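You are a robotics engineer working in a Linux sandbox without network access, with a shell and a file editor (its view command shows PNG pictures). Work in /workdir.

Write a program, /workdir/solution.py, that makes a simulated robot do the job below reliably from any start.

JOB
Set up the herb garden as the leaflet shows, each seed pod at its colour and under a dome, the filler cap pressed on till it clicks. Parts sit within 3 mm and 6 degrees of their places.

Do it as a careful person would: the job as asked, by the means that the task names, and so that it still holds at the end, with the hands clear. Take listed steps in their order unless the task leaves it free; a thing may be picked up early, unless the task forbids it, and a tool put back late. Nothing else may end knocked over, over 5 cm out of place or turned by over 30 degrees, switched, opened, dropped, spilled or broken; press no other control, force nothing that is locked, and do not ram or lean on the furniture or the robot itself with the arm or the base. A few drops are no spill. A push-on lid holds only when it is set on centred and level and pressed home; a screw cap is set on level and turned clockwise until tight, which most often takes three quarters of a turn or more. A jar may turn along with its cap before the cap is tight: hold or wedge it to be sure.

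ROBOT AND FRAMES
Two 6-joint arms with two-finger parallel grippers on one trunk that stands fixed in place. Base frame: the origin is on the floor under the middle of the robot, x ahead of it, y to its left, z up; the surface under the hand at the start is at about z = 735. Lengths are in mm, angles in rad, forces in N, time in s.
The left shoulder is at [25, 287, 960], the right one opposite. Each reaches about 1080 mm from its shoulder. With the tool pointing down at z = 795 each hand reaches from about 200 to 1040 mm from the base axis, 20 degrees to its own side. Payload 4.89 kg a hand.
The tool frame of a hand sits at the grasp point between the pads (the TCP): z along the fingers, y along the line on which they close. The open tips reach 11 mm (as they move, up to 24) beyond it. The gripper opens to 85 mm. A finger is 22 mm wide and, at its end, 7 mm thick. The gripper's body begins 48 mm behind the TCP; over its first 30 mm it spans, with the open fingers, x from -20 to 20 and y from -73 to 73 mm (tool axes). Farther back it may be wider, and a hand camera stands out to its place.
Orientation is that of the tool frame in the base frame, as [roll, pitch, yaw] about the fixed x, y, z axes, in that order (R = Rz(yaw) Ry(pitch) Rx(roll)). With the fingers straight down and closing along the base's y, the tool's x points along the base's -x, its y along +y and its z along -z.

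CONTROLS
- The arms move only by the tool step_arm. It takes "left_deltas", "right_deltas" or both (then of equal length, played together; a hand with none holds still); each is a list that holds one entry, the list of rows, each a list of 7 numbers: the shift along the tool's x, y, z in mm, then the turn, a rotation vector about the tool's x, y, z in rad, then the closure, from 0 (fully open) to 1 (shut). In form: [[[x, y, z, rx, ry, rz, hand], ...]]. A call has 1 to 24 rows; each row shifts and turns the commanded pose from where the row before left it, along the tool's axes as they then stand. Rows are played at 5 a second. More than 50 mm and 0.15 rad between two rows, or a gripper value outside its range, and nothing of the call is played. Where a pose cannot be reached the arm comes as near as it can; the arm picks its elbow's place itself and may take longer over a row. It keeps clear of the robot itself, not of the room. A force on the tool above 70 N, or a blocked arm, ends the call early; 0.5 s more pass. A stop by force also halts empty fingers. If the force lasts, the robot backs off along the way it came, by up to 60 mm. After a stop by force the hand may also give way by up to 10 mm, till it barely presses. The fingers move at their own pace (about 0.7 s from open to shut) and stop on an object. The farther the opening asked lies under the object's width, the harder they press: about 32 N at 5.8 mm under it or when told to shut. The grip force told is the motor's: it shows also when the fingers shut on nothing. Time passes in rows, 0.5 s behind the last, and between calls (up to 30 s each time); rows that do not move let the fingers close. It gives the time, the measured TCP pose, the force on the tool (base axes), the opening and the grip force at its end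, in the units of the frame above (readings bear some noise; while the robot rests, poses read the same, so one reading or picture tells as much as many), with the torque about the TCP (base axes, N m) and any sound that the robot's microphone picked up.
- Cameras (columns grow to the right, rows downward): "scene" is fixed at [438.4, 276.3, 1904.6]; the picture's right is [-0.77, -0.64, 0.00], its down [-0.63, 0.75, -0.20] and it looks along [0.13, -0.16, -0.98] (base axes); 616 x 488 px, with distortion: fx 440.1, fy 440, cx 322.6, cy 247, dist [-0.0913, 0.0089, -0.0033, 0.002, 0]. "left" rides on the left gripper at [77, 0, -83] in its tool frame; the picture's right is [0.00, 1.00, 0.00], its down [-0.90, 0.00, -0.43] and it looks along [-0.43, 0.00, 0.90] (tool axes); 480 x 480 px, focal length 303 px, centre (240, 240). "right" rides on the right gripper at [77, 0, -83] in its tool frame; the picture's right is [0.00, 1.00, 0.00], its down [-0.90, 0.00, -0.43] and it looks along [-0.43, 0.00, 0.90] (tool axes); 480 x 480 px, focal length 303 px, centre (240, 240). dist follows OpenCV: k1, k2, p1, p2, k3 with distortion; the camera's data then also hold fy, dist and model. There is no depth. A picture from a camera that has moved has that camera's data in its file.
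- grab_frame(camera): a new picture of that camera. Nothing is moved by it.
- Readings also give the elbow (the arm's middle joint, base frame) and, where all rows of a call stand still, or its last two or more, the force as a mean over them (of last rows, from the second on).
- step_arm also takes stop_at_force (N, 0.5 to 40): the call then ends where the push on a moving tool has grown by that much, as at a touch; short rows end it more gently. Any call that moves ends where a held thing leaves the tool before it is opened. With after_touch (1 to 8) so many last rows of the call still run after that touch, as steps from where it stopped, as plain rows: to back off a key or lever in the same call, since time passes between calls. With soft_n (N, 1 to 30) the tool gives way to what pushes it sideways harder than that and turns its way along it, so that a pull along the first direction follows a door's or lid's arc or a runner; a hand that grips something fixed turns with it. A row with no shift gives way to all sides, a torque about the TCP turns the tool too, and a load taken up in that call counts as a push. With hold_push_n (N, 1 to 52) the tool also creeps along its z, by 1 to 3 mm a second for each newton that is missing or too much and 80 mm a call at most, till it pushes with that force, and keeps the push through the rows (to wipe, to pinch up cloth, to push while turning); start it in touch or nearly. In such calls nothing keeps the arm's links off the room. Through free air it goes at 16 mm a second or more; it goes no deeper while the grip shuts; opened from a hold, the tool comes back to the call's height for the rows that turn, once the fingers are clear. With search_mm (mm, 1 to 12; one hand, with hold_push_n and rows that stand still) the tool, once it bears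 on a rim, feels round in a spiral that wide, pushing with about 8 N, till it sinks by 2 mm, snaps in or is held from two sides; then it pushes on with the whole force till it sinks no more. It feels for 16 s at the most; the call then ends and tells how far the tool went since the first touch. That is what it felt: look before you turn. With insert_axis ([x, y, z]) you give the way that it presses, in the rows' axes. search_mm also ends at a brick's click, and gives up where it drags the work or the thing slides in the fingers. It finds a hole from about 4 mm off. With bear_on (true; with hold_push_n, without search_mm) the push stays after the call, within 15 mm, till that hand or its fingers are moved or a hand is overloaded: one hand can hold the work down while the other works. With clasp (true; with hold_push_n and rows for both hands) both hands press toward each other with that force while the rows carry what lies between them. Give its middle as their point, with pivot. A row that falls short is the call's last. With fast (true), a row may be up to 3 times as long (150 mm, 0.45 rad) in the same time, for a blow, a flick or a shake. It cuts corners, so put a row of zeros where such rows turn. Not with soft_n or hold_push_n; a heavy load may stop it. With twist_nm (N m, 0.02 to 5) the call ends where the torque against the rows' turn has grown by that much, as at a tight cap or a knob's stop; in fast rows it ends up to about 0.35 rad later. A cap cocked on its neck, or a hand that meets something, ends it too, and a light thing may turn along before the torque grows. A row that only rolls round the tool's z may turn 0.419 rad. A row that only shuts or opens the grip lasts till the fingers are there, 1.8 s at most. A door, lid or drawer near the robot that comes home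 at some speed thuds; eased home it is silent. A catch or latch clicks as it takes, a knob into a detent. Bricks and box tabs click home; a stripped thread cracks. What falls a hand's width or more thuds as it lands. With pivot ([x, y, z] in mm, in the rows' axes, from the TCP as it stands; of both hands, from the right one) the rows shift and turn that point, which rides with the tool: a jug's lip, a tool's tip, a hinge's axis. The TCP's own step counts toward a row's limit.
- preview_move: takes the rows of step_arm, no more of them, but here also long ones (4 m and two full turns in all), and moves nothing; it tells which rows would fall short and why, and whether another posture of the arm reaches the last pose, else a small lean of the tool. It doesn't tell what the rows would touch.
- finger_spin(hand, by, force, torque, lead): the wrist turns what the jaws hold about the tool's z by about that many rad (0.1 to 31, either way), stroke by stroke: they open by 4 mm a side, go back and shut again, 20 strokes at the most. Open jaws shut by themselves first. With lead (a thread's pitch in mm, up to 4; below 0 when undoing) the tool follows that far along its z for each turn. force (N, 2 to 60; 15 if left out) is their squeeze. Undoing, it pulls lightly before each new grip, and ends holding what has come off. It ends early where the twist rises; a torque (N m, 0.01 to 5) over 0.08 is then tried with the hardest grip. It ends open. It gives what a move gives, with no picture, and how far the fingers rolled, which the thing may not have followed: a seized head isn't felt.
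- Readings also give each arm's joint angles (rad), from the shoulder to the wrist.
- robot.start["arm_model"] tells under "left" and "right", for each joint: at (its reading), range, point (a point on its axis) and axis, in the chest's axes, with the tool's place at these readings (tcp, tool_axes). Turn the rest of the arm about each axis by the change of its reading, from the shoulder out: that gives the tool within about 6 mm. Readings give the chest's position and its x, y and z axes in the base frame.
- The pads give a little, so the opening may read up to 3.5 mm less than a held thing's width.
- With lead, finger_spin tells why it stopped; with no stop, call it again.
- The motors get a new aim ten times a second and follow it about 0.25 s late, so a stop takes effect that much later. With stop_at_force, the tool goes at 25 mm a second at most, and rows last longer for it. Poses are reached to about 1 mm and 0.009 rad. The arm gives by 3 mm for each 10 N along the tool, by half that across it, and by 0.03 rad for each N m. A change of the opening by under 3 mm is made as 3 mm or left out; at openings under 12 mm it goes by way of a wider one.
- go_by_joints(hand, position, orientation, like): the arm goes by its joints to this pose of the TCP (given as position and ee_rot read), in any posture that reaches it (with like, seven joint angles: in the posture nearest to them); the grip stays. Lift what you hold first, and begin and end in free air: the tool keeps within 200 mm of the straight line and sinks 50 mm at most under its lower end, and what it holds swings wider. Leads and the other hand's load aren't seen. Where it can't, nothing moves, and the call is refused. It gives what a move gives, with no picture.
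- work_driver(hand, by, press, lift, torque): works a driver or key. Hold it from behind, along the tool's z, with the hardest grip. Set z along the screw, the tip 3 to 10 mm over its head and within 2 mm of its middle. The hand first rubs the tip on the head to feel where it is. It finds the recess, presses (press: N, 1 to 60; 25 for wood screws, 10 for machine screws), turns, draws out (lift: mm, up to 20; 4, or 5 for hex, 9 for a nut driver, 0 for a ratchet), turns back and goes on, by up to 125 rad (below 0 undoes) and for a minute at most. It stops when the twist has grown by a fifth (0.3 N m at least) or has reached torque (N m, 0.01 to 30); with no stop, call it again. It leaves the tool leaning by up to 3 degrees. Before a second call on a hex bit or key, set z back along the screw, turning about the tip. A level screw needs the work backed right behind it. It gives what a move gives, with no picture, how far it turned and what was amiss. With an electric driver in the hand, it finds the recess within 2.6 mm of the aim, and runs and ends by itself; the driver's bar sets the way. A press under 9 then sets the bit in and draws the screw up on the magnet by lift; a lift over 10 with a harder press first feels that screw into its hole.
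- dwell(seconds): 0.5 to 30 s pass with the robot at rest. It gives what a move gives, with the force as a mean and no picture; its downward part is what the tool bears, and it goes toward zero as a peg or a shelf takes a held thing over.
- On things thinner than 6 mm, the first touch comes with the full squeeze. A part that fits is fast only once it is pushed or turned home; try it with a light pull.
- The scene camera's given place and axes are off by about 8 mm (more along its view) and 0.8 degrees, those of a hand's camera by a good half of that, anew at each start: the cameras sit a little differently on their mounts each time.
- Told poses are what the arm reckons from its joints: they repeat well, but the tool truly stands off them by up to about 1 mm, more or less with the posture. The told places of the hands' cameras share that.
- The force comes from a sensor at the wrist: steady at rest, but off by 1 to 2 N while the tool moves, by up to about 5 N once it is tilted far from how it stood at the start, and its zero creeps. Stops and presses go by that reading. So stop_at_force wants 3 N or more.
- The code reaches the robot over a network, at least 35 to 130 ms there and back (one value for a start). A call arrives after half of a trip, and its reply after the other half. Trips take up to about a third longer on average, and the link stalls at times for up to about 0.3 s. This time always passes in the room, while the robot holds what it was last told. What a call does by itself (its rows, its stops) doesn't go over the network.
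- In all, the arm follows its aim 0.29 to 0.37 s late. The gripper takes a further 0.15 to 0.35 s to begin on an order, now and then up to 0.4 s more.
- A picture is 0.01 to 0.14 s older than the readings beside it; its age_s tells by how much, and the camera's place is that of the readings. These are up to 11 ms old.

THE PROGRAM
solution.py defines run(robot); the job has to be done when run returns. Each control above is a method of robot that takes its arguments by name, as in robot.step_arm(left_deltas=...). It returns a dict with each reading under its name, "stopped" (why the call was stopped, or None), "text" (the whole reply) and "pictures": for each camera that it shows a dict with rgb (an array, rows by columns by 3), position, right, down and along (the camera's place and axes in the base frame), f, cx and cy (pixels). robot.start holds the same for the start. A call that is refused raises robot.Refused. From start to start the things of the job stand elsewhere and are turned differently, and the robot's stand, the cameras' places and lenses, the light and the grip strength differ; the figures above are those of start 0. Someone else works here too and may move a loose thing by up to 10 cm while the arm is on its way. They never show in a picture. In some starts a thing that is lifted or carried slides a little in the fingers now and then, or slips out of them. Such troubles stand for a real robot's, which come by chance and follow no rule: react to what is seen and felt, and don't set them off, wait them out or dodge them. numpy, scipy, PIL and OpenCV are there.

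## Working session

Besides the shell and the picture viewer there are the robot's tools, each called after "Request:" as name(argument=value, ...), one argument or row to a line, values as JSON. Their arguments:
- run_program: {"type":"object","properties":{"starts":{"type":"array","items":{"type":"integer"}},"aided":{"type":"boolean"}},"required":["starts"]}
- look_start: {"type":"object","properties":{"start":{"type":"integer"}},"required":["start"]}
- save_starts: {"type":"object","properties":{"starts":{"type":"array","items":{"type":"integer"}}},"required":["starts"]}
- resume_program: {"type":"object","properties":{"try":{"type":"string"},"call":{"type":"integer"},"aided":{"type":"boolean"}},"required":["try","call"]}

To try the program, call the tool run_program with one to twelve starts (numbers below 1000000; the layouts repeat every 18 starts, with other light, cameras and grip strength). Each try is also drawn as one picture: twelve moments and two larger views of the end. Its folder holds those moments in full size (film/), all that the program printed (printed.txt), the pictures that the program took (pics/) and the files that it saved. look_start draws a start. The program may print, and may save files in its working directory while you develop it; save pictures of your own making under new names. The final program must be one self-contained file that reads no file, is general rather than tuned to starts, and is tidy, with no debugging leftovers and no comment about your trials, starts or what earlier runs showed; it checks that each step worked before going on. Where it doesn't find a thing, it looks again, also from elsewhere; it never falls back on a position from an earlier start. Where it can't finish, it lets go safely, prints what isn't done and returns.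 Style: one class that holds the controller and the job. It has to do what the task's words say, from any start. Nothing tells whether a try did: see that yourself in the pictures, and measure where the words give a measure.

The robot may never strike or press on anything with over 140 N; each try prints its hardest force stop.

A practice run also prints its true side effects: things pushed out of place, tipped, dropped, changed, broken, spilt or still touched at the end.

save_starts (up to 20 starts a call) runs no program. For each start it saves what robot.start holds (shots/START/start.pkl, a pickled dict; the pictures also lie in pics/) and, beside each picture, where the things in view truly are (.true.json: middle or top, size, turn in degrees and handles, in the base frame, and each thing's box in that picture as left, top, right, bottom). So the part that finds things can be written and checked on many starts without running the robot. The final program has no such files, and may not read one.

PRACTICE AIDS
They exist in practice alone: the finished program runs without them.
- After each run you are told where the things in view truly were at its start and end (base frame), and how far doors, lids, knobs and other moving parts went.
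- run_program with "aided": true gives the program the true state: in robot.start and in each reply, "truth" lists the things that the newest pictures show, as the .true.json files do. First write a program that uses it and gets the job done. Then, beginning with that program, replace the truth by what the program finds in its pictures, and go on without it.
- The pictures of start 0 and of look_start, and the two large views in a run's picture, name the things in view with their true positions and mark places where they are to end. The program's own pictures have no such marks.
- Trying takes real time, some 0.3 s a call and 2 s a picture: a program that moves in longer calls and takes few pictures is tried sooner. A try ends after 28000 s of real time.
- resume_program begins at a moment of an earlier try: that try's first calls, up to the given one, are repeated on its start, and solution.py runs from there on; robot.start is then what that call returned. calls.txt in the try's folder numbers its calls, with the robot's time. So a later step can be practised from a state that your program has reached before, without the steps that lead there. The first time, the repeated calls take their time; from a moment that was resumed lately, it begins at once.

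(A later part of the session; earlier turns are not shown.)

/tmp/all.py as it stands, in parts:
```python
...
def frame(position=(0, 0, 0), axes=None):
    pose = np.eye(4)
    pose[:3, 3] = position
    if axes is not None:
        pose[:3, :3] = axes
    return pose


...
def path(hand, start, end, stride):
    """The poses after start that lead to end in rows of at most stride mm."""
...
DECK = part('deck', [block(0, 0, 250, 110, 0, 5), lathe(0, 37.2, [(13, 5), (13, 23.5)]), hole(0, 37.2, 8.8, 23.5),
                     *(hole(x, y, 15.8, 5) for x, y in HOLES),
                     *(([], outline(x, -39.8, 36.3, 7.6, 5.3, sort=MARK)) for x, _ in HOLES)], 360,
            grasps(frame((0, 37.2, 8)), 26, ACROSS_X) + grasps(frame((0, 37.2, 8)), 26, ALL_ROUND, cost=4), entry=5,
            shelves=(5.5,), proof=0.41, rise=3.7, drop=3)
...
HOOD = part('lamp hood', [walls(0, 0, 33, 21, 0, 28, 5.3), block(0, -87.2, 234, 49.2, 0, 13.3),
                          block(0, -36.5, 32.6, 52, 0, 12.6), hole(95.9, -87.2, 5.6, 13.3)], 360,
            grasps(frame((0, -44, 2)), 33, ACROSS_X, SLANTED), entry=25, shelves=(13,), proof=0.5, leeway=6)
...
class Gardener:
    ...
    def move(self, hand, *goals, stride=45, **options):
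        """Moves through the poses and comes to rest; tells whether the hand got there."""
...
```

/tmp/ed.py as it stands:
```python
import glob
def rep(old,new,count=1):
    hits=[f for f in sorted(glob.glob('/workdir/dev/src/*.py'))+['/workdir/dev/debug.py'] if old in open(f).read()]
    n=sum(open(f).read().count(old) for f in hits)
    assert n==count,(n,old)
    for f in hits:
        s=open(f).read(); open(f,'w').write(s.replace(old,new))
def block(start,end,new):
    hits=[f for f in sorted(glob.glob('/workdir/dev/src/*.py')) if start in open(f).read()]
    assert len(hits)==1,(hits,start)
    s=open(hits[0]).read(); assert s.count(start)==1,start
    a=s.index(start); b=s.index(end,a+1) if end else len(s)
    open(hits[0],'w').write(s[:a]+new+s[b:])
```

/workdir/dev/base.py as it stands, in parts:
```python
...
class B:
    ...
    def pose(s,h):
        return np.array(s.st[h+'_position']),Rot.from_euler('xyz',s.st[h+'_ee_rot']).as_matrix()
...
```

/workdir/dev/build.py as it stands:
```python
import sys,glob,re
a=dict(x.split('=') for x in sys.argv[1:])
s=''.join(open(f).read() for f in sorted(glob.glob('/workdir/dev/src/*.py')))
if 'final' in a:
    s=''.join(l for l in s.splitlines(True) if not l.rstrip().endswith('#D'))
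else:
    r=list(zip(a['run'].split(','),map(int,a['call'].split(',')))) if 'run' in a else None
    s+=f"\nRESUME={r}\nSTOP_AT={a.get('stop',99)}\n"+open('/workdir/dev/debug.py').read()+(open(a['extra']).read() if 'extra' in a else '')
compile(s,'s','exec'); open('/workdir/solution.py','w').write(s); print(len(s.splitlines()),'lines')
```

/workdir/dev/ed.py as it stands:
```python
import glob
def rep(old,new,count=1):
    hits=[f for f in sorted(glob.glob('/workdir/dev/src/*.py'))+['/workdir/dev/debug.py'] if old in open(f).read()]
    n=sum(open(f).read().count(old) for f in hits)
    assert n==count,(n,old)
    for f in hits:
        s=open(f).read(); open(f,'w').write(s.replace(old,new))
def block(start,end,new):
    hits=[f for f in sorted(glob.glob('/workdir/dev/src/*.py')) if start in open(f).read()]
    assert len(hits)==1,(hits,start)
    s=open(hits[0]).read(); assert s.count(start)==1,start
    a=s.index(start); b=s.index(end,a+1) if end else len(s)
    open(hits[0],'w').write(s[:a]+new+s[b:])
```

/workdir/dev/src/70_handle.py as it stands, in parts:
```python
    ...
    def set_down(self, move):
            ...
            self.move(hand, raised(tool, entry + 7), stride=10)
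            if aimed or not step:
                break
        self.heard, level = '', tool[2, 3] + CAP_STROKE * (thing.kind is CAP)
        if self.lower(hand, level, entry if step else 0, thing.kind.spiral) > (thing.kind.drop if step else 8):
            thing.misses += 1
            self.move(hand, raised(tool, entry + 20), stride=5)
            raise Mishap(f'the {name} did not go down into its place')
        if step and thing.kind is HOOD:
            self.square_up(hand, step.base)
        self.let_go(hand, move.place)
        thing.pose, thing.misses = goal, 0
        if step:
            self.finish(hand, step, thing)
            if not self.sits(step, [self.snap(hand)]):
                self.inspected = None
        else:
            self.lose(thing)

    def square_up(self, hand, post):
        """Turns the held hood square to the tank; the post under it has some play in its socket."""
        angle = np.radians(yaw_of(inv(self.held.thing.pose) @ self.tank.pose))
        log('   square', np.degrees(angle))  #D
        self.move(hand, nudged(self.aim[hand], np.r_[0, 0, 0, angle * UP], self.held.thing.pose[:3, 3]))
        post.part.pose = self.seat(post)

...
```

View /tmp/m.png

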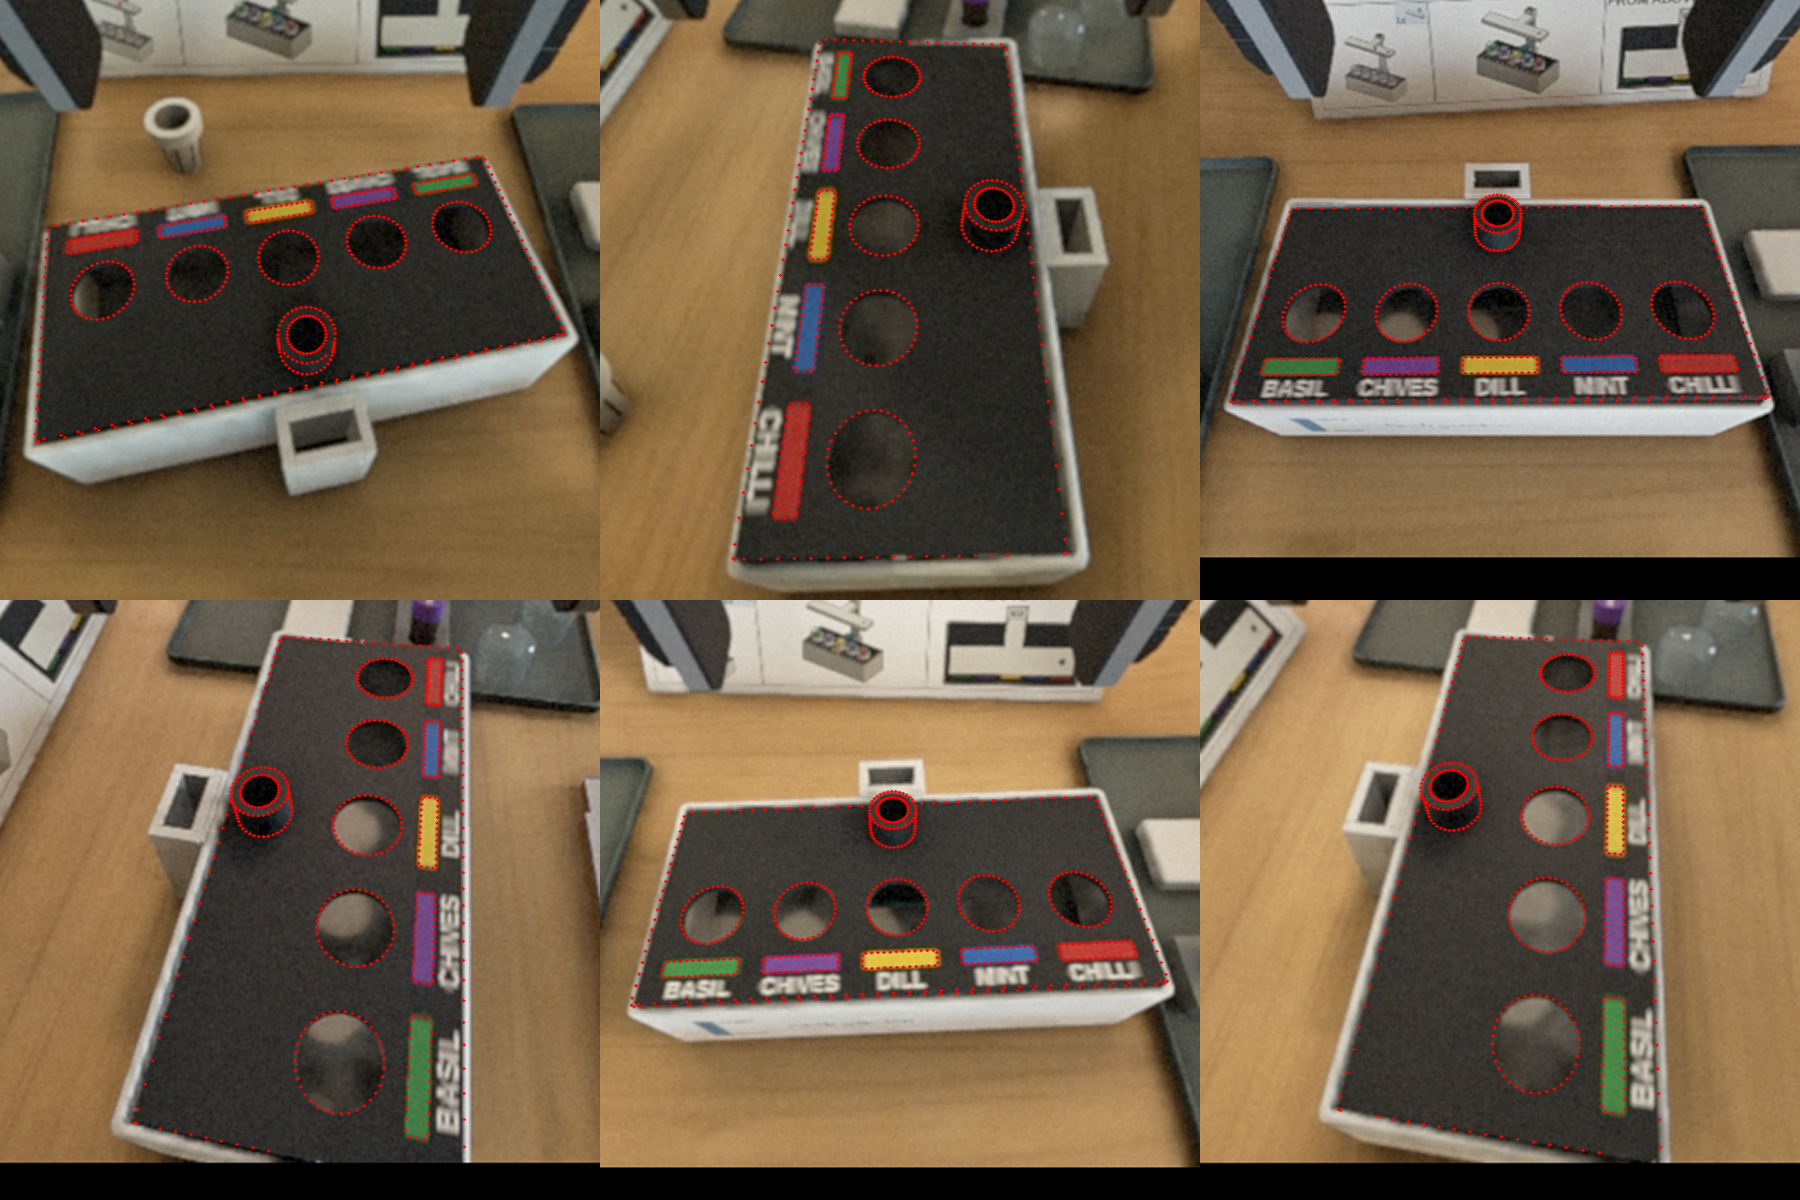

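```bash
cd /workdir/dev && cat > /tmp/e.py <<'EOF'
import sys; sys.path.insert(0,'/workdir/dev')
from ed import *
rep('''        if step and thing.kind is HOOD:
''','''        if step and thing.kind is DECK:
            self.draw_back(hand)
        if step and thing.kind is HOOD:
''')
rep('''    def square_up(self, hand, post):''','''    def draw_back(self, hand):
        """Squares the held deck on the tank's back wall, so that its front edge cannot stay on the rim."""
        tool = self.aim[hand]
        for shift in (2.2, 1.2):
            self.move(hand, frame(shift * self.tank.pose[:3, 1]) @ tool, stride=1)

    def square_up(self, hand, post):''')
EOF
python /tmp/e.py; for s in 106 156 179; do grep -E "^== step [12] |plan deck" ../runs/028_start$s/log.txt | awk '/== step 2/{exit} {print}' | tail -2 | cut -c1-60; done
```

```text
== step 1 deck call 99 t=276 real=427 cpu=101
   plan deck(554.8,425.1,738.8 y-81.9 t0.0)  left c5 (2,3) w
== step 1 deck call 92 t=236 real=347 cpu=69
   plan deck(779.3,354.6,739.3 y-88.1 t0.0)  left c4 (2,2) w
== step 1 deck call 60 t=145 real=236 cpu=38
   plan deck(774.2,365.7,738.4 y-89.7 t0.0)  left c4 (2,2) w
```

```bash
cd /workdir/dev && python build.py stop=3 run=028_start106,028_start156,028_start179 call=99,92,60
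```

```text
1820 lines
```

Request:
resume_program(
  try="028_start106",
  call=99,
)

```text
start 106: the program ran to its end; ended at 376 s after 51 calls; force stops 0; side effects: none; picture: runs/029_start106/film.png
truly, at the start (base frame, mm): herb garden tank middle [415.0, 91.0, 773.0], turned 101.0 degrees; water pump middle [383.0, 414.0, 761.0], turned 13.0 degrees; planting deck middle [554.0, 425.0, 751.0], turned -82.0 degrees; net pot middle [424.0, 513.0, 765.0], turned -82.0 degrees; basil seed pod middle [429.0, -277.0, 769.0], turned -90.0 degrees; sprouting dome middle [366.0, -119.0, 757.0], turned -90.0 degrees; net pot middle [321.0, 415.0, 765.0], turned 138.0 degrees; chives seed pod middle [428.0, -119.0, 769.0], turned -90.0 degrees; sprouting dome middle [330.0, -172.0, 757.0], turned -90.0 degrees; net pot middle [361.0, 503.0, 765.0], turned 134.0 degrees; dill seed pod middle [428.0, -224.0, 769.0], turned -90.0 degrees; sprouting dome middle [366.0, -225.0, 757.0], turned -90.0 degrees; net pot middle [446.0, 357.0, 765.0], turned -82.0 degrees; mint seed pod middle [461.0, -319.0, 769.0], turned -36.0 degrees; sprouting dome middle [331.0, -278.0, 757.0], turned -90.0 degrees; net pot middle [453.0, 304.0, 765.0], turned -82.0 degrees
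truly, at the end (base frame, mm): herb garden tank middle [415.0, 91.0, 773.0], turned 101.0 degrees; planting deck middle [428.0, 93.0, 817.0], turned 101.0 degrees; basil seed pod middle [429.0, -277.0, 769.0], turned -90.0 degrees; sprouting dome middle [366.0, -119.0, 757.0], turned -90.0 degrees; net pot middle [570.0, 181.0, 761.0], turned 48.0 degrees; chives seed pod middle [428.0, -119.0, 769.0], turned -90.0 degrees; sprouting dome middle [330.0, -172.0, 757.0], turned -90.0 degrees; dill seed pod middle [428.0, -224.0, 769.0], turned -90.0 degrees; sprouting dome middle [366.0, -225.0, 757.0], turned -90.0 degrees; mint seed pod middle [461.0, -319.0, 769.0], turned -36.0 degrees; sprouting dome middle [331.0, -278.0, 757.0], turned -90.0 degrees; net pot middle [453.0, 304.0, 765.0], turned -82.0 degrees; chilli seed pod middle [428.0, -171.0, 769.0], turned -90.0 degrees; sprouting dome middle [367.0, -330.0, 757.0], turned -90.0 degrees; lamp post middle [376.0, 366.0, 840.0], turned 85.0 degrees; grow lamp hood middle [547.0, -223.0, 753.0], turned -90.0 degrees
```

Request:
resume_program(
  try="028_start156",
  call=92,
)

```text
start 156: the program ran to its end; ended at 363 s after 63 calls; force stops 0; side effects: none; picture: runs/030_start156/film.png
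truly, at the start (base frame, mm): herb garden tank middle [722.0, 37.0, 773.0], turned -91.0 degrees; water pump middle [596.0, 329.0, 761.0], turned -86.0 degrees; planting deck middle [779.0, 355.0, 751.0], turned -88.0 degrees; net pot middle [659.0, 457.0, 765.0], turned -88.0 degrees; basil seed pod middle [670.0, -318.0, 769.0], turned -90.0 degrees; sprouting dome middle [608.0, -159.0, 757.0], turned -90.0 degrees; net pot middle [660.0, 404.0, 765.0], turned -88.0 degrees; chives seed pod middle [670.0, -159.0, 769.0], turned -90.0 degrees; sprouting dome middle [572.0, -212.0, 757.0], turned -90.0 degrees; net pot middle [662.0, 350.0, 765.0], turned -89.0 degrees; dill seed pod middle [670.0, -265.0, 769.0], turned -90.0 degrees; sprouting dome middle [608.0, -265.0, 757.0], turned -90.0 degrees; net pot middle [664.0, 298.0, 765.0], turned -88.0 degrees; mint seed pod middle [670.0, -371.0, 769.0], turned -90.0 degrees; sprouting dome middle [572.0, -318.0, 757.0], turned -90.0 degrees; net pot middle [631.0, 238.0, 765.0], turned 176.0 degrees
truly, at the end (base frame, mm): herb garden tank middle [722.0, 37.0, 773.0], turned -91.0 degrees; planting deck middle [709.0, 37.0, 817.0], turned -91.0 degrees; net pot middle [659.0, 457.0, 765.0], turned -88.0 degrees; basil seed pod middle [670.0, -318.0, 769.0], turned -90.0 degrees; sprouting dome middle [608.0, -159.0, 757.0], turned -90.0 degrees; net pot middle [660.0, 404.0, 765.0], turned -88.0 degrees; chives seed pod middle [670.0, -159.0, 769.0], turned -90.0 degrees; sprouting dome middle [572.0, -212.0, 757.0], turned -90.0 degrees; net pot middle [662.0, 351.0, 765.0], turned -89.0 degrees; dill seed pod middle [670.0, -265.0, 769.0], turned -90.0 degrees; sprouting dome middle [608.0, -265.0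, 757.0], turned -90.0 degrees; mint seed pod middle [670.0, -371.0, 769.0], turned -90.0 degrees; sprouting dome middle [572.0, -318.0, 757.0], turned -90.0 degrees; net pot middle [631.0, 238.0, 765.0], turned 176.0 degrees; chilli seed pod middle [670.0, -212.0, 769.0], turned -90.0 degrees; sprouting dome middle [608.0, -371.0, 757.0], turned -90.0 degrees
```

Request:
resume_program(
  try="028_start179",
  call=60,
)

```text
start 179: the program ran to its end; ended at 235 s after 53 calls; force stops 0; side effects: none; picture: runs/031_start179/film.png
truly, at the start (base frame, mm): herb garden tank middle [715.0, 25.0, 773.0], turned -88.0 degrees; water pump middle [546.0, 406.0, 761.0], turned 77.0 degrees; planting deck middle [774.0, 366.0, 751.0], turned -90.0 degrees; net pot middle [656.0, 471.0, 765.0], turned -90.0 degrees; basil seed pod middle [633.0, -324.0, 769.0], turned 102.0 degrees; sprouting dome middle [607.0, -167.0, 757.0], turned -90.0 degrees; net pot middle [657.0, 418.0, 765.0], turned -90.0 degrees; chives seed pod middle [669.0, -167.0, 769.0], turned -90.0 degrees; sprouting dome middle [571.0, -219.0, 757.0], turned -90.0 degrees; net pot middle [657.0, 365.0, 765.0], turned -90.0 degrees; dill seed pod middle [669.0, -272.0, 769.0], turned -90.0 degrees; sprouting dome middle [607.0, -272.0, 757.0], turned -90.0 degrees; net pot middle [657.0, 313.0, 765.0], turned -90.0 degrees; mint seed pod middle [758.0, -424.0, 765.0], turned 81.0 degrees; sprouting dome middle [571.0, -325.0, 757.0], turned -90.0 degrees; net pot middle [563.0, 254.0, 765.0], turned -74.0 degrees
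truly, at the end (base frame, mm): herb garden tank middle [715.0, 25.0, 773.0], turned -88.0 degrees; planting deck middle [702.0, 25.0, 817.0], turned -88.0 degrees; basil seed pod middle [633.0, -324.0, 769.0], turned 102.0 degrees; sprouting dome middle [607.0, -167.0, 757.0], turned -90.0 degrees; chives seed pod middle [669.0, -167.0, 769.0], turned -90.0 degrees; sprouting dome middle [571.0, -219.0, 757.0], turned -90.0 degrees; net pot middle [657.0, 365.0, 765.0], turned -90.0 degrees; dill seed pod middle [669.0, -272.0, 769.0], turned -90.0 degrees; sprouting dome middle [607.0, -272.0, 757.0], turned -90.0 degrees; net pot middle [657.0, 313.0, 765.0], turned -90.0 degrees; mint seed pod middle [758.0, -424.0, 765.0], turned 81.0 degrees; sprouting dome middle [571.0, -325.0, 757.0], turned -90.0 degrees; net pot middle [563.0, 254.0, 765.0], turned -74.0 degrees; chilli seed pod middle [669.0, -220.0, 769.0], turned -90.0 degrees; sprouting dome middle [607.0, -378.0, 757.0], turned -90.0 degrees; grow lamp hood middle [788.0, -272.0, 753.0], turned -90.0 degrees
```

```bash
cd /workdir/dev && for r in $(ls ../runs | tail -3); do echo "-- $r"; grep -E "touch|search|x3|register.*/[0-9]{4}|MISHAP|heard|press" ../runs/$r/log.txt | grep -v pump | sed 's/  */ /g' | cut -c1-90; done
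```

```text
-- 029_start106
 touch 0.3 [ 0.1 -0.2] [ 0.2 0.6 -0.9] 25.8 28.2
 register v8 0.63/1181 d=[ 0.3 -0.8 0.5] yaw -0.05
 sits#7 deck 1 v8x3 0.58/1285 d=[0.4 1.4 0.1] y0.0 t0.1 
 touch -0.1 [0.3 0.4] [0.5 1. 0.8] 32.6 30.2
 press 0.0 0.8 [-0.4 0.6 0.1] 
 press 2.5 0.6 [-1. 1.3 7. ] 
 press 5.0 0.4 [-2.4 2.6 12.9] 
 heard 147 snap
 press 7.5 -0.2 [-3.3 3.3 16. ] snap
-- 030_start156
 touch 0.5 [-0.4 -0.1] [-0.3 0.7 0.6] 26.0 42.4
 register v6 0.62/1051 d=[ 0.6 -0.1 -0.2] yaw -0.12
 sits#5 deck 1 v6x3 0.72/1264 d=[-0.2 0.8 0.2] y-0.1 t0.4 
 MISHAP the fingers did not get hold of the filler cap
 touch 1.1 [0.1 0.4] [-0.8 0.9 1.1] 32.5 42.5
 press 0.0 1.7 [-0.6 1.1 5. ] 
 press 2.5 1.6 [-1.6 1.4 8.4] 
 press 5.0 1.5 [-2.9 2.2 14.1] 
 press 7.5 1.4 [-3.9 2.9 18. ] 
 press 10.0 1.3 [-5.4 3.7 23.5] 
 heard 152 snap
 press 12.5 0.4 [-7.2 4.2 26. ] snap
-- 031_start179
 touch 0.5 [-0.4 0.1] [-0.8 0.3 0.7] 25.9 27.9
 register v8 0.54/1044 d=[-0.8 -0.3 -0.6] yaw -0.11
 sits#7 deck 1 v8x3 0.69/1268 d=[-0.4 0.4 0.5] y0.0 t1.3 
 touch 1.3 [0.2 0.4] [-1.1 0.6 -0.5] 32.9 32.6
 press 0.0 2.4 [ 0. -0.1 4.4] 
 press 2.5 2.3 [-0.6 -0.3 8.7] 
 press 5.0 2.3 [-1.8 -0.3 12.3] 
 press 7.5 2.1 [-2.9 0.3 18.2] 
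 press 10.0 2.0 [-4. 0.6 21.9] 
 heard 110 snap
 press 12.5 1.2 [-6.3 1. 24.5] snap
```

```bash
cd /workdir/dev; python build.py final=1; cd /workdir; python -m py_compile solution.py; wc solution.py; grep -n "#D\|log(\|imwrite\|open(\|truth" solution.py | head
```

```text
1716 lines
 1716 11404 92107 solution.py
764:    shades = np.log(seen_colours(points, views, solids) + 0.25)
774:    shade = np.array([np.log((colours(view, points).max(1) + 5) / view.rgb.mean()) for view in views])
```

Request:
run_program(
  starts=[59,60,61,62,63,64,65,66,67,68],
)

```text
start 59: the program ran to its end; ended at 906 s after 438 calls; force stops 0; side effects: none; picture: runs/032_start59/film.png
truly, at the start (base frame, mm): herb garden tank middle [810.0, 34.0, 773.0], turned -89.0 degrees; water pump middle [713.0, 394.0, 761.0], turned 169.0 degrees; planting deck middle [895.0, 358.0, 751.0], turned -84.0 degrees; net pot middle [721.0, 466.0, 765.0], turned -20.0 degrees; basil seed pod middle [772.0, -336.0, 769.0], turned -89.0 degrees; sprouting dome middle [706.0, -179.0, 757.0], turned -89.0 degrees; net pot middle [773.0, 398.0, 765.0], turned -84.0 degrees; chives seed pod middle [768.0, -177.0, 769.0], turned -89.0 degrees; sprouting dome middle [671.0, -232.0, 757.0], turned -89.0 degrees; net pot middle [779.0, 345.0, 765.0], turned -84.0 degrees; dill seed pod middle [771.0, -283.0, 769.0], turned -89.0 degrees; sprouting dome middle [709.0, -284.0, 757.0], turned -89.0 degrees; net pot middle [784.0, 293.0, 765.0], turned -84.0 degrees; mint seed pod middle [773.0, -388.0, 769.0], turned -89.0 degrees; sprouting dome middle [674.0, -338.0, 757.0], turned -89.0 degrees; net pot middle [790.0, 240.0, 765.0], turned -84.0 degrees
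truly, at the end (base frame, mm): herb garden tank middle [810.0, 34.0, 773.0], turned -89.0 degrees; planting deck middle [797.0, 33.0, 817.0], turned -89.0 degrees; net pot middle [785.0, 127.0, 797.0], turned -110.0 degrees; basil seed pod middle [785.0, 129.0, 805.0], turned -27.0 degrees; sprouting dome middle [786.0, 33.0, 829.0], turned -75.0 degrees; net pot middle [786.0, -16.0, 797.0], turned 174.0 degrees; chives seed pod middle [787.0, 81.0, 805.0], turned -20.0 degrees; sprouting dome middle [786.0, -16.0, 829.0], turned -28.0 degrees; net pot middle [785.0, 80.0, 797.0], turned -97.0 degrees; dill seed pod middle [786.0, 33.0, 805.0], turned -43.0 degrees; sprouting dome middle [787.0, -64.0, 829.0], turned -14.0 degrees; net pot middle [786.0, 33.0, 797.0], turned -55.0 degrees; mint seed pod middle [786.0, -15.0, 805.0], turned -28.0 degrees; sprouting dome middle [785.0, 127.0, 829.0], turned -13.0 degrees; net pot middle [786.0, -64.0, 797.0], turned -161.0 degrees; chilli seed pod middle [786.0, -63.0, 805.0], turned -29.0 degrees
The herb garden is set up.

start 60: the program ran to its end; ended at 917 s after 435 calls; force stops 0; side effects: none; picture: runs/032_start60/film.png
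truly, at the start (base frame, mm): herb garden tank middle [608.0, 43.0, 773.0], turned -96.0 degrees; water pump middle [457.0, 339.0, 761.0], turned 91.0 degrees; planting deck middle [686.0, 356.0, 751.0], turned -92.0 degrees; net pot middle [572.0, 466.0, 765.0], turned -92.0 degrees; basil seed pod middle [570.0, -318.0, 769.0], turned -90.0 degrees; sprouting dome middle [508.0, -159.0, 757.0], turned -90.0 degrees; net pot middle [571.0, 413.0, 765.0], turned -92.0 degrees; chives seed pod middle [570.0, -159.0, 769.0], turned -90.0 degrees; sprouting dome middle [472.0, -212.0, 757.0], turned -90.0 degrees; net pot middle [480.0, 398.0, 765.0], turned -75.0 degrees; dill seed pod middle [570.0, -265.0, 769.0], turned -90.0 degrees; sprouting dome middle [508.0, -265.0, 757.0], turned -90.0 degrees; net pot middle [567.0, 308.0, 765.0], turned -92.0 degrees; mint seed pod middle [570.0, -371.0, 769.0], turned -90.0 degrees; sprouting dome middle [472.0, -318.0, 757.0], turned -90.0 degrees; net pot middle [565.0, 255.0, 765.0], turned -92.0 degrees
truly, at the end (base frame, mm): herb garden tank middle [608.0, 43.0, 773.0], turned -96.0 degrees; planting deck middle [595.0, 44.0, 817.0], turned -96.0 degrees; net pot middle [572.0, -50.0, 797.0], turned 150.0 degrees; basil seed pod middle [593.0, 140.0, 805.0], turned -38.0 degrees; sprouting dome middle [579.0, -3.0, 829.0], turned -37.0 degrees; net pot middle [578.0, -3.0, 797.0], turned 107.0 degrees; chives seed pod middle [587.0, 92.0, 805.0], turned -34.0 degrees; sprouting dome middle [587.0, 92.0, 829.0], turned -95.0 degrees; net pot middle [583.0, 45.0, 797.0], turned -30.0 degrees; dill seed pod middle [583.0, 45.0, 805.0], turned -50.0 degrees; sprouting dome middle [593.0, 139.0, 829.0], turned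 -24.0 degrees; net pot middle [587.0, 93.0, 797.0], turned 157.0 degrees; mint seed pod middle [578.0, -2.0, 805.0], turned -37.0 degrees; sprouting dome middle [583.0, 45.0, 829.0], turned 23.0 degrees; net pot middle [593.0, 140.0, 797.0], turned -179.0 degrees; chilli seed pod middle [572.0, -50.0, 805.0], turned -34.0 degrees
The herb garden is set up.

start 61: the program ran to its end; ended at 865 s after 436 calls; force stops 0; side effects: none; picture: runs/032_start61/film.png
truly, at the start (base frame, mm): herb garden tank middle [422.0, 5.0, 773.0], turned 179.0 degrees; water pump middle [352.0, 308.0, 761.0], turned -89.0 degrees; planting deck middle [559.0, 310.0, 751.0], turned -89.0 degrees; net pot middle [327.0, 431.0, 765.0], turned 96.0 degrees; basil seed pod middle [420.0, -381.0, 769.0], turned -93.0 degrees; sprouting dome middle [366.0, -220.0, 757.0], turned -93.0 degrees; net pot middle [440.0, 362.0, 765.0], turned -89.0 degrees; chives seed pod middle [428.0, -223.0, 769.0], turned -93.0 degrees; sprouting dome middle [328.0, -270.0, 757.0], turned -93.0 degrees; net pot middle [442.0, 309.0, 765.0], turned -89.0 degrees; dill seed pod middle [423.0, -328.0, 769.0], turned -93.0 degrees; sprouting dome middle [361.0, -325.0, 757.0], turned -93.0 degrees; net pot middle [442.0, 256.0, 765.0], turned -89.0 degrees; mint seed pod middle [417.0, -434.0, 769.0], turned -93.0 degrees; sprouting dome middle [322.0, -376.0, 757.0], turned -93.0 degrees; net pot middle [382.0, 215.0, 765.0], turned 86.0 degrees
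truly, at the end (base frame, mm): herb garden tank middle [422.0, 5.0, 773.0], turned 179.0 degrees; planting deck middle [423.0, 18.0, 817.0], turned 179.0 degrees; net pot middle [327.0, 32.0, 797.0], turned 48.0 degrees; basil seed pod middle [518.0, 27.0, 805.0], turned -49.0 degrees; sprouting dome middle [423.0, 29.0, 829.0], turned -64.0 degrees; net pot middle [423.0, 30.0, 797.0], turned 151.0 degrees; chives seed pod middle [470.0, 31.0, 805.0], turned -50.0 degrees; sprouting dome middle [374.0, 32.0, 829.0], turned -64.0 degrees; net pot middle [471.0, 30.0, 797.0], turned -162.0 degrees; dill seed pod middle [423.0, 29.0, 805.0], turned -48.0 degrees; sprouting dome middle [519.0, 28.0, 829.0], turned -91.0 degrees; net pot middle [374.0, 31.0, 797.0], turned -121.0 degrees; mint seed pod middle [374.0, 31.0, 805.0], turned -19.0 degrees; sprouting dome middle [328.0, 32.0, 829.0], turned -78.0 degrees; net pot middle [519.0, 28.0, 797.0], turned 101.0 degrees; sprouting dome middle [470.0, 30.0, 829.0], turned -63.0 degrees
The herb garden is set up.

start 62: the program ran to its end; ended at 886 s after 420 calls; force stops 0; side effects: none; picture: runs/032_start62/film.png
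truly, at the start (base frame, mm): herb garden tank middle [371.0, 142.0, 773.0], turned -102.0 degrees; water pump middle [318.0, 467.0, 761.0], turned 149.0 degrees; planting deck middle [542.0, 445.0, 751.0], turned -90.0 degrees; net pot middle [425.0, 551.0, 765.0], turned -90.0 degrees; basil seed pod middle [432.0, -221.0, 769.0], turned -87.0 degrees; sprouting dome middle [362.0, -66.0, 757.0], turned -87.0 degrees; net pot middle [425.0, 498.0, 765.0], turned -90.0 degrees; chives seed pod middle [423.0, -63.0, 769.0], turned -87.0 degrees; sprouting dome middle [328.0, -121.0, 757.0], turned -87.0 degrees; net pot middle [425.0, 445.0, 765.0], turned -90.0 degrees; dill seed pod middle [429.0, -168.0, 769.0], turned -87.0 degrees; sprouting dome middle [367.0, -172.0, 757.0], turned -87.0 degrees; net pot middle [332.0, 325.0, 765.0], turned 18.0 degrees; mint seed pod middle [434.0, -274.0, 769.0], turned -87.0 degrees; sprouting dome middle [334.0, -226.0, 757.0], turned -87.0 degrees; net pot middle [425.0, 339.0, 765.0], turned -90.0 degrees
truly, at the end (base frame, mm): herb garden tank middle [371.0, 142.0, 773.0], turned -102.0 degrees; planting deck middle [359.0, 145.0, 817.0], turned -102.0 degrees; net pot middle [367.0, 241.0, 797.0], turned -62.0 degrees; basil seed pod middle [366.0, 241.0, 805.0], turned -31.0 degrees; sprouting dome middle [367.0, 241.0, 829.0], turned -54.0 degrees; net pot middle [357.0, 194.0, 797.0], turned 144.0 degrees; chives seed pod middle [357.0, 195.0, 805.0], turned -70.0 degrees; sprouting dome middle [357.0, 195.0, 829.0], turned -24.0 degrees; net pot middle [328.0, 53.0, 797.0], turned 154.0 degrees; dill seed pod middle [347.0, 148.0, 805.0], turned -100.0 degrees; sprouting dome middle [328.0, 53.0, 829.0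], turned -43.0 degrees; net pot middle [348.0, 147.0, 797.0], turned 37.0 degrees; mint seed pod middle [338.0, 101.0, 805.0], turned -40.0 degrees; sprouting dome middle [338.0, 101.0, 829.0], turned -48.0 degrees; net pot middle [338.0, 101.0, 797.0], turned 179.0 degrees; chilli seed pod middle [328.0, 53.0, 805.0], turned 40.0 degrees
The herb garden is set up.

start 63: the program ran to its end; ended at 1018 s after 473 calls; force stops 0; side effects: none; picture: runs/032_start63/film.png
truly, at the start (base frame, mm): herb garden tank middle [622.0, 46.0, 773.0], turned -84.0 degrees; water pump middle [517.0, 337.0, 761.0], turned -87.0 degrees; planting deck middle [687.0, 369.0, 751.0], turned -84.0 degrees; net pot middle [439.0, 464.0, 765.0], turned -48.0 degrees; basil seed pod middle [573.0, -322.0, 769.0], turned -85.0 degrees; sprouting dome middle [497.0, -169.0, 757.0], turned -85.0 degrees; net pot middle [565.0, 408.0, 765.0], turned -84.0 degrees; chives seed pod middle [559.0, -164.0, 769.0], turned -85.0 degrees; sprouting dome middle [466.0, -225.0, 757.0], turned -85.0 degrees; net pot middle [571.0, 356.0, 765.0], turned -84.0 degrees; dill seed pod middle [599.0, -278.0, 769.0], turned 70.0 degrees; sprouting dome middle [506.0, -275.0, 757.0], turned -85.0 degrees; net pot middle [470.0, 226.0, 765.0], turned 21.0 degrees; mint seed pod middle [665.0, -415.0, 765.0], turned 142.0 degrees; sprouting dome middle [475.0, -330.0, 757.0], turned -85.0 degrees; net pot middle [583.0, 251.0, 765.0], turned -84.0 degrees
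truly, at the end (base frame, mm): herb garden tank middle [622.0, 46.0, 773.0], turned -84.0 degrees; planting deck middle [609.0, 44.0, 817.0], turned -84.0 degrees; net pot middle [587.0, 137.0, 797.0], turned -143.0 degrees; basil seed pod middle [586.0, 138.0, 805.0], turned -21.0 degrees; sprouting dome middle [597.0, 42.0, 829.0], turned -61.0 degrees; net pot middle [592.0, 90.0, 797.0], turned -153.0 degrees; chives seed pod middle [592.0, 90.0, 805.0], turned -20.0 degrees; sprouting dome middle [592.0, 89.0, 829.0], turned -1.0 degrees; net pot middle [598.0, 42.0, 797.0], turned -62.0 degrees; dill seed pod middle [598.0, 43.0, 805.0], turned 105.0 degrees; sprouting dome middle [607.0, -52.0, 829.0], turned -1.0 degrees; net pot middle [608.0, -52.0, 797.0], turned -47.0 degrees; mint seed pod middle [602.0, -5.0, 805.0], turned -138.0 degrees; sprouting dome middle [586.0, 137.0, 829.0], turned -24.0 degrees; net pot middle [602.0, -6.0, 797.0], turned -138.0 degrees; chilli seed pod middle [607.0, -53.0, 805.0], turned -13.0 degrees
The herb garden is set up.

start 64: the program crashed; ended at 835 s after 400 calls; force stops 0; side effects: none; picture: runs/032_start64/film.png
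truly, at the start (base frame, mm): herb garden tank middle [411.0, -22.0, 773.0], turned -89.0 degrees; water pump middle [255.0, 325.0, 761.0], turned -79.0 degrees; planting deck middle [468.0, 283.0, 751.0], turned -91.0 degrees; net pot middle [354.0, 392.0, 765.0], turned -91.0 degrees; basil seed pod middle [370.0, -383.0, 769.0], turned -88.0 degrees; sprouting dome middle [303.0, -226.0, 757.0], turned -88.0 degrees; net pot middle [353.0, 339.0, 765.0], turned -91.0 degrees; chives seed pod middle [365.0, -224.0, 769.0], turned -88.0 degrees; sprouting dome middle [269.0, -280.0, 757.0], turned -88.0 degrees; net pot middle [351.0, 286.0, 765.0], turned -91.0 degrees; dill seed pod middle [401.0, -322.0, 769.0], turned -83.0 degrees; sprouting dome middle [307.0, -332.0, 757.0], turned -88.0 degrees; net pot middle [279.0, 249.0, 765.0], turned -80.0 degrees; mint seed pod middle [372.0, -435.0, 769.0], turned -88.0 degrees; sprouting dome middle [272.0, -386.0, 757.0], turned -88.0 degrees; net pot middle [349.0, 180.0, 765.0], turned -91.0 degrees
truly, at the end (base frame, mm): herb garden tank middle [411.0, -22.0, 773.0], turned -89.0 degrees; planting deck middle [399.0, -22.0, 817.0], turned -89.0 degrees; net pot middle [385.0, 74.0, 797.0], turned -159.0 degrees; basil seed pod middle [384.0, 74.0, 805.0], turned -17.0 degrees; sprouting dome middle [388.0, -71.0, 829.0], turned -43.0 degrees; net pot middle [385.0, 25.0, 797.0], turned -95.0 degrees; chives seed pod middle [385.0, 24.0, 805.0], turned -26.0 degrees; sprouting dome middle [385.0, 74.0, 829.0], turned -42.0 degrees; net pot middle [386.0, -23.0, 797.0], turned -45.0 degrees; dill seed pod middle [385.0, -22.0, 805.0], turned -37.0 degrees; sprouting dome middle [385.0, 24.0, 829.0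], turned -3.0 degrees; net pot middle [389.0, -117.0, 797.0], turned -109.0 degrees; mint seed pod middle [389.0, -71.0, 805.0], turned -27.0 degrees; sprouting dome middle [389.0, -117.0, 829.0], turned -11.0 degrees; net pot middle [388.0, -71.0, 797.0], turned -147.0 degrees; chilli seed pod middle [389.0, -117.0, 805.0], turned -25.0 degrees
Traceback (most recent call last):
  File "solution.py", line 1716, in run
    Gardener(robot).run()
    ~~~~~~~~~~~~~~~~~~~^^
  File "solution.py", line 1707, in run
    trouble = self.work()
  File "solution.py", line 1683, in work
    self.advance(step)
    ~~~~~~~~~~~~^^^^^^
  File "solution.py", line 1658, in advance
    move = self.next_move(step)
  File "solution.py", line 1440, in next_move
    best = min(best, self.plan_parking(thing), key=cost_of)
                     ~~~~~~~~~~~~~~~~~^^^^^^^
  File "solution.py", line 1409, in plan_parking
    for spot in self.free_spots(thing):
                ~~~~~~~~~~~~~~~^^^^^^^
  File "solution.py", line 1390, in free_spots
    behind = self.leaflet[:, :2] + np.outer((-1, 1), self.leaflet[:, 3] * self.leaflet[:, [7, 10]]).reshape(-1, 2)
                                                     ~~~~~~~~~~~~~~~~~~~^~~~~~~~~~~~~~~~~~~~~~~~~~
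ValueError: operands could not be broadcast together with shapes (0,) (0,2)

start 65: the program ran to its end; ended at 891 s after 439 calls; force stops 0; side effects: none; picture: runs/032_start65/film.png
truly, at the start (base frame, mm): herb garden tank middle [480.0, 140.0, 773.0], turned -90.0 degrees; water pump middle [336.0, 472.0, 761.0], turned -80.0 degrees; planting deck middle [548.0, 437.0, 751.0], turned -91.0 degrees; net pot middle [433.0, 545.0, 765.0], turned -91.0 degrees; basil seed pod middle [414.0, -238.0, 769.0], turned -87.0 degrees; sprouting dome middle [345.0, -83.0, 757.0], turned -87.0 degrees; net pot middle [432.0, 493.0, 765.0], turned -91.0 degrees; chives seed pod middle [438.0, -83.0, 769.0], turned -142.0 degrees; sprouting dome middle [312.0, -137.0, 757.0], turned -87.0 degrees; net pot middle [352.0, 411.0, 765.0], turned 113.0 degrees; dill seed pod middle [412.0, -186.0, 769.0], turned -87.0 degrees; sprouting dome middle [350.0, -188.0, 757.0], turned -87.0 degrees; net pot middle [429.0, 387.0, 765.0], turned -91.0 degrees; mint seed pod middle [417.0, -291.0, 769.0], turned -87.0 degrees; sprouting dome middle [316.0, -243.0, 757.0], turned -87.0 degrees; net pot middle [391.0, 314.0, 765.0], turned 79.0 degrees
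truly, at the end (base frame, mm): herb garden tank middle [480.0, 140.0, 773.0], turned -90.0 degrees; planting deck middle [467.0, 141.0, 817.0], turned -90.0 degrees; net pot middle [455.0, 44.0, 797.0], turned 148.0 degrees; basil seed pod middle [454.0, 237.0, 805.0], turned -27.0 degrees; sprouting dome middle [455.0, 188.0, 829.0], turned -41.0 degrees; net pot middle [455.0, 188.0, 797.0], turned 156.0 degrees; chives seed pod middle [455.0, 189.0, 805.0], turned -112.0 degrees; sprouting dome middle [455.0, 92.0, 829.0], turned -12.0 degrees; net pot middle [455.0, 141.0, 797.0], turned 93.0 degrees; dill seed pod middle [455.0, 140.0, 805.0], turned -90.0 degrees; sprouting dome middle [455.0, 236.0, 829.0], turned -30.0 degrees; net pot middle [455.0, 236.0, 797.0], turned 178.0 degrees; mint seed pod middle [455.0, 92.0, 805.0], turned -28.0 degrees; sprouting dome middle [455.0, 44.0, 829.0], turned -43.0 degrees; net pot middle [455.0, 92.0, 797.0], turned 36.0 degrees; chilli seed pod middle [454.0, 44.0, 805.0], turned -58.0 degrees
The herb garden is set up.

start 66: the program ran to its end; ended at 1016 s after 492 calls; force stops 0; side effects: none; picture: runs/032_start66/film.png
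truly, at the start (base frame, mm): herb garden tank middle [722.0, 37.0, 773.0], turned -91.0 degrees; water pump middle [596.0, 329.0, 761.0], turned -86.0 degrees; planting deck middle [779.0, 355.0, 751.0], turned -88.0 degrees; net pot middle [659.0, 457.0, 765.0], turned -88.0 degrees; basil seed pod middle [670.0, -318.0, 769.0], turned -90.0 degrees; sprouting dome middle [608.0, -159.0, 757.0], turned -90.0 degrees; net pot middle [660.0, 404.0, 765.0], turned -88.0 degrees; chives seed pod middle [670.0, -159.0, 769.0], turned -90.0 degrees; sprouting dome middle [572.0, -212.0, 757.0], turned -90.0 degrees; net pot middle [662.0, 350.0, 765.0], turned -89.0 degrees; dill seed pod middle [670.0, -265.0, 769.0], turned -90.0 degrees; sprouting dome middle [608.0, -265.0, 757.0], turned -90.0 degrees; net pot middle [664.0, 298.0, 765.0], turned -88.0 degrees; mint seed pod middle [670.0, -371.0, 769.0], turned -90.0 degrees; sprouting dome middle [572.0, -318.0, 757.0], turned -90.0 degrees; net pot middle [631.0, 238.0, 765.0], turned 176.0 degrees
truly, at the end (base frame, mm): herb garden tank middle [722.0, 37.0, 773.0], turned -91.0 degrees; planting deck middle [709.0, 36.0, 817.0], turned -91.0 degrees; net pot middle [697.0, 83.0, 797.0], turned 146.0 degrees; sprouting dome middle [698.0, 35.0, 829.0], turned -76.0 degrees; net pot middle [696.0, -61.0, 797.0], turned -179.0 degrees; sprouting dome middle [696.0, -62.0, 829.0], turned -28.0 degrees; net pot middle [698.0, 131.0, 797.0], turned 133.0 degrees; sprouting dome middle [698.0, 131.0, 829.0], turned -14.0 degrees; net pot middle [698.0, 36.0, 797.0], turned -56.0 degrees; sprouting dome middle [697.0, 82.0, 829.0], turned -7.0 degrees; net pot middle [697.0, -12.0, 797.0], turned 119.0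 degrees; chilli seed pod middle [696.0, -61.0, 805.0], turned -29.0 degrees; sprouting dome middle [697.0, -13.0, 829.0], turned -16.0 degrees; lamp post middle [782.0, 36.0, 857.0], turned -91.0 degrees; grow lamp hood middle [731.0, 36.0, 940.0], turned -91.0 degrees; filler cap middle [746.0, 36.0, 826.0], turned 164.0 degrees
The herb garden is set up.

start 67: the program ran to its end; ended at 872 s after 429 calls; force stops 0; side effects: none; picture: runs/032_start67/film.png
truly, at the start (base frame, mm): herb garden tank middle [589.0, 36.0, 773.0], turned -92.0 degrees; water pump middle [527.0, 377.0, 761.0], turned -35.0 degrees; planting deck middle [718.0, 335.0, 751.0], turned -91.0 degrees; net pot middle [603.0, 443.0, 765.0], turned -91.0 degrees; basil seed pod middle [570.0, -324.0, 769.0], turned -87.0 degrees; sprouting dome middle [500.0, -168.0, 757.0], turned -87.0 degrees; net pot middle [602.0, 390.0, 765.0], turned -91.0 degrees; chives seed pod middle [562.0, -165.0, 769.0], turned -87.0 degrees; sprouting dome middle [467.0, -223.0, 757.0], turned -87.0 degrees; net pot middle [601.0, 338.0, 765.0], turned -91.0 degrees; dill seed pod middle [567.0, -271.0, 769.0], turned -87.0 degrees; sprouting dome middle [505.0, -274.0, 757.0], turned -87.0 degrees; net pot middle [600.0, 285.0, 765.0], turned -91.0 degrees; mint seed pod middle [572.0, -376.0, 769.0], turned -87.0 degrees; sprouting dome middle [472.0, -328.0, 757.0], turned -87.0 degrees; net pot middle [599.0, 232.0, 765.0], turned -91.0 degrees
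truly, at the end (base frame, mm): herb garden tank middle [589.0, 36.0, 773.0], turned -92.0 degrees; planting deck middle [576.0, 36.0, 817.0], turned -92.0 degrees; net pot middle [567.0, 131.0, 797.0], turned 176.0 degrees; basil seed pod middle [567.0, 131.0, 805.0], turned -25.0 degrees; sprouting dome middle [565.0, 84.0, 829.0], turned -30.0 degrees; net pot middle [564.0, 36.0, 797.0], turned -165.0 degrees; chives seed pod middle [566.0, 84.0, 805.0], turned -30.0 degrees; sprouting dome middle [563.0, -13.0, 829.0], turned -17.0 degrees; net pot middle [563.0, -12.0, 797.0], turned -124.0 degrees; dill seed pod middle [565.0, 36.0, 805.0], turned -45.0 degrees; sprouting dome middle [566.0, 131.0, 829.0], turned -25.0 degrees; net pot middle [565.0, 84.0, 797.0], turned -94.0 degrees; mint seed pod middle [563.0, -12.0, 805.0], turned -28.0 degrees; sprouting dome middle [562.0, -59.0, 829.0], turned -15.0 degrees; net pot middle [561.0, -59.0, 797.0], turned -166.0 degrees; chilli seed pod middle [561.0, -59.0, 805.0], turned -28.0 degrees
The herb garden is set up.

start 68: the program ran to its end; ended at 986 s after 459 calls; force stops 0; side effects: none; picture: runs/032_start68/film.png
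truly, at the start (base frame, mm): herb garden tank middle [461.0, 91.0, 773.0], turned -94.0 degrees; water pump middle [367.0, 429.0, 761.0], turned -116.0 degrees; planting deck middle [558.0, 389.0, 751.0], turned -94.0 degrees; net pot middle [449.0, 503.0, 765.0], turned -94.0 degrees; basil seed pod middle [415.0, -286.0, 769.0], turned -90.0 degrees; sprouting dome middle [353.0, -127.0, 757.0], turned -90.0 degrees; net pot middle [445.0, 450.0, 765.0], turned -94.0 degrees; chives seed pod middle [446.0, -123.0, 769.0], turned -83.0 degrees; sprouting dome middle [317.0, -180.0, 757.0], turned -90.0 degrees; net pot middle [441.0, 397.0, 765.0], turned -94.0 degrees; dill seed pod middle [415.0, -233.0, 769.0], turned -90.0 degrees; sprouting dome middle [353.0, -233.0, 757.0], turned -90.0 degrees; net pot middle [437.0, 345.0, 765.0], turned -94.0 degrees; mint seed pod middle [414.0, -338.0, 769.0], turned -90.0 degrees; sprouting dome middle [317.0, -285.0, 757.0], turned -90.0 degrees; net pot middle [433.0, 292.0, 765.0], turned -94.0 degrees
truly, at the end (base frame, mm): herb garden tank middle [461.0, 91.0, 773.0], turned -94.0 degrees; planting deck middle [448.0, 91.0, 817.0], turned -94.0 degrees; net pot middle [433.0, 43.0, 797.0], turned 179.0 degrees; basil seed pod middle [442.0, 188.0, 805.0], turned -35.0 degrees; sprouting dome middle [443.0, 186.0, 829.0], turned -50.0 degrees; net pot middle [440.0, 139.0, 797.0], turned 142.0 degrees; chives seed pod middle [440.0, 138.0, 805.0], turned -42.0 degrees; sprouting dome middle [434.0, 43.0, 829.0], turned -95.0 degrees; net pot middle [437.0, 92.0, 797.0], turned -171.0 degrees; dill seed pod middle [437.0, 92.0, 805.0], turned -47.0 degrees; sprouting dome middle [430.0, -6.0, 829.0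], turned -33.0 degrees; net pot middle [443.0, 187.0, 797.0], turned 145.0 degrees; mint seed pod middle [432.0, 44.0, 805.0], turned -34.0 degrees; sprouting dome middle [438.0, 92.0, 829.0], turned -51.0 degrees; net pot middle [430.0, -5.0, 797.0], turned -177.0 degrees; chilli seed pod middle [429.0, -5.0, 805.0], turned -50.0 degrees
The herb garden is set up.
```

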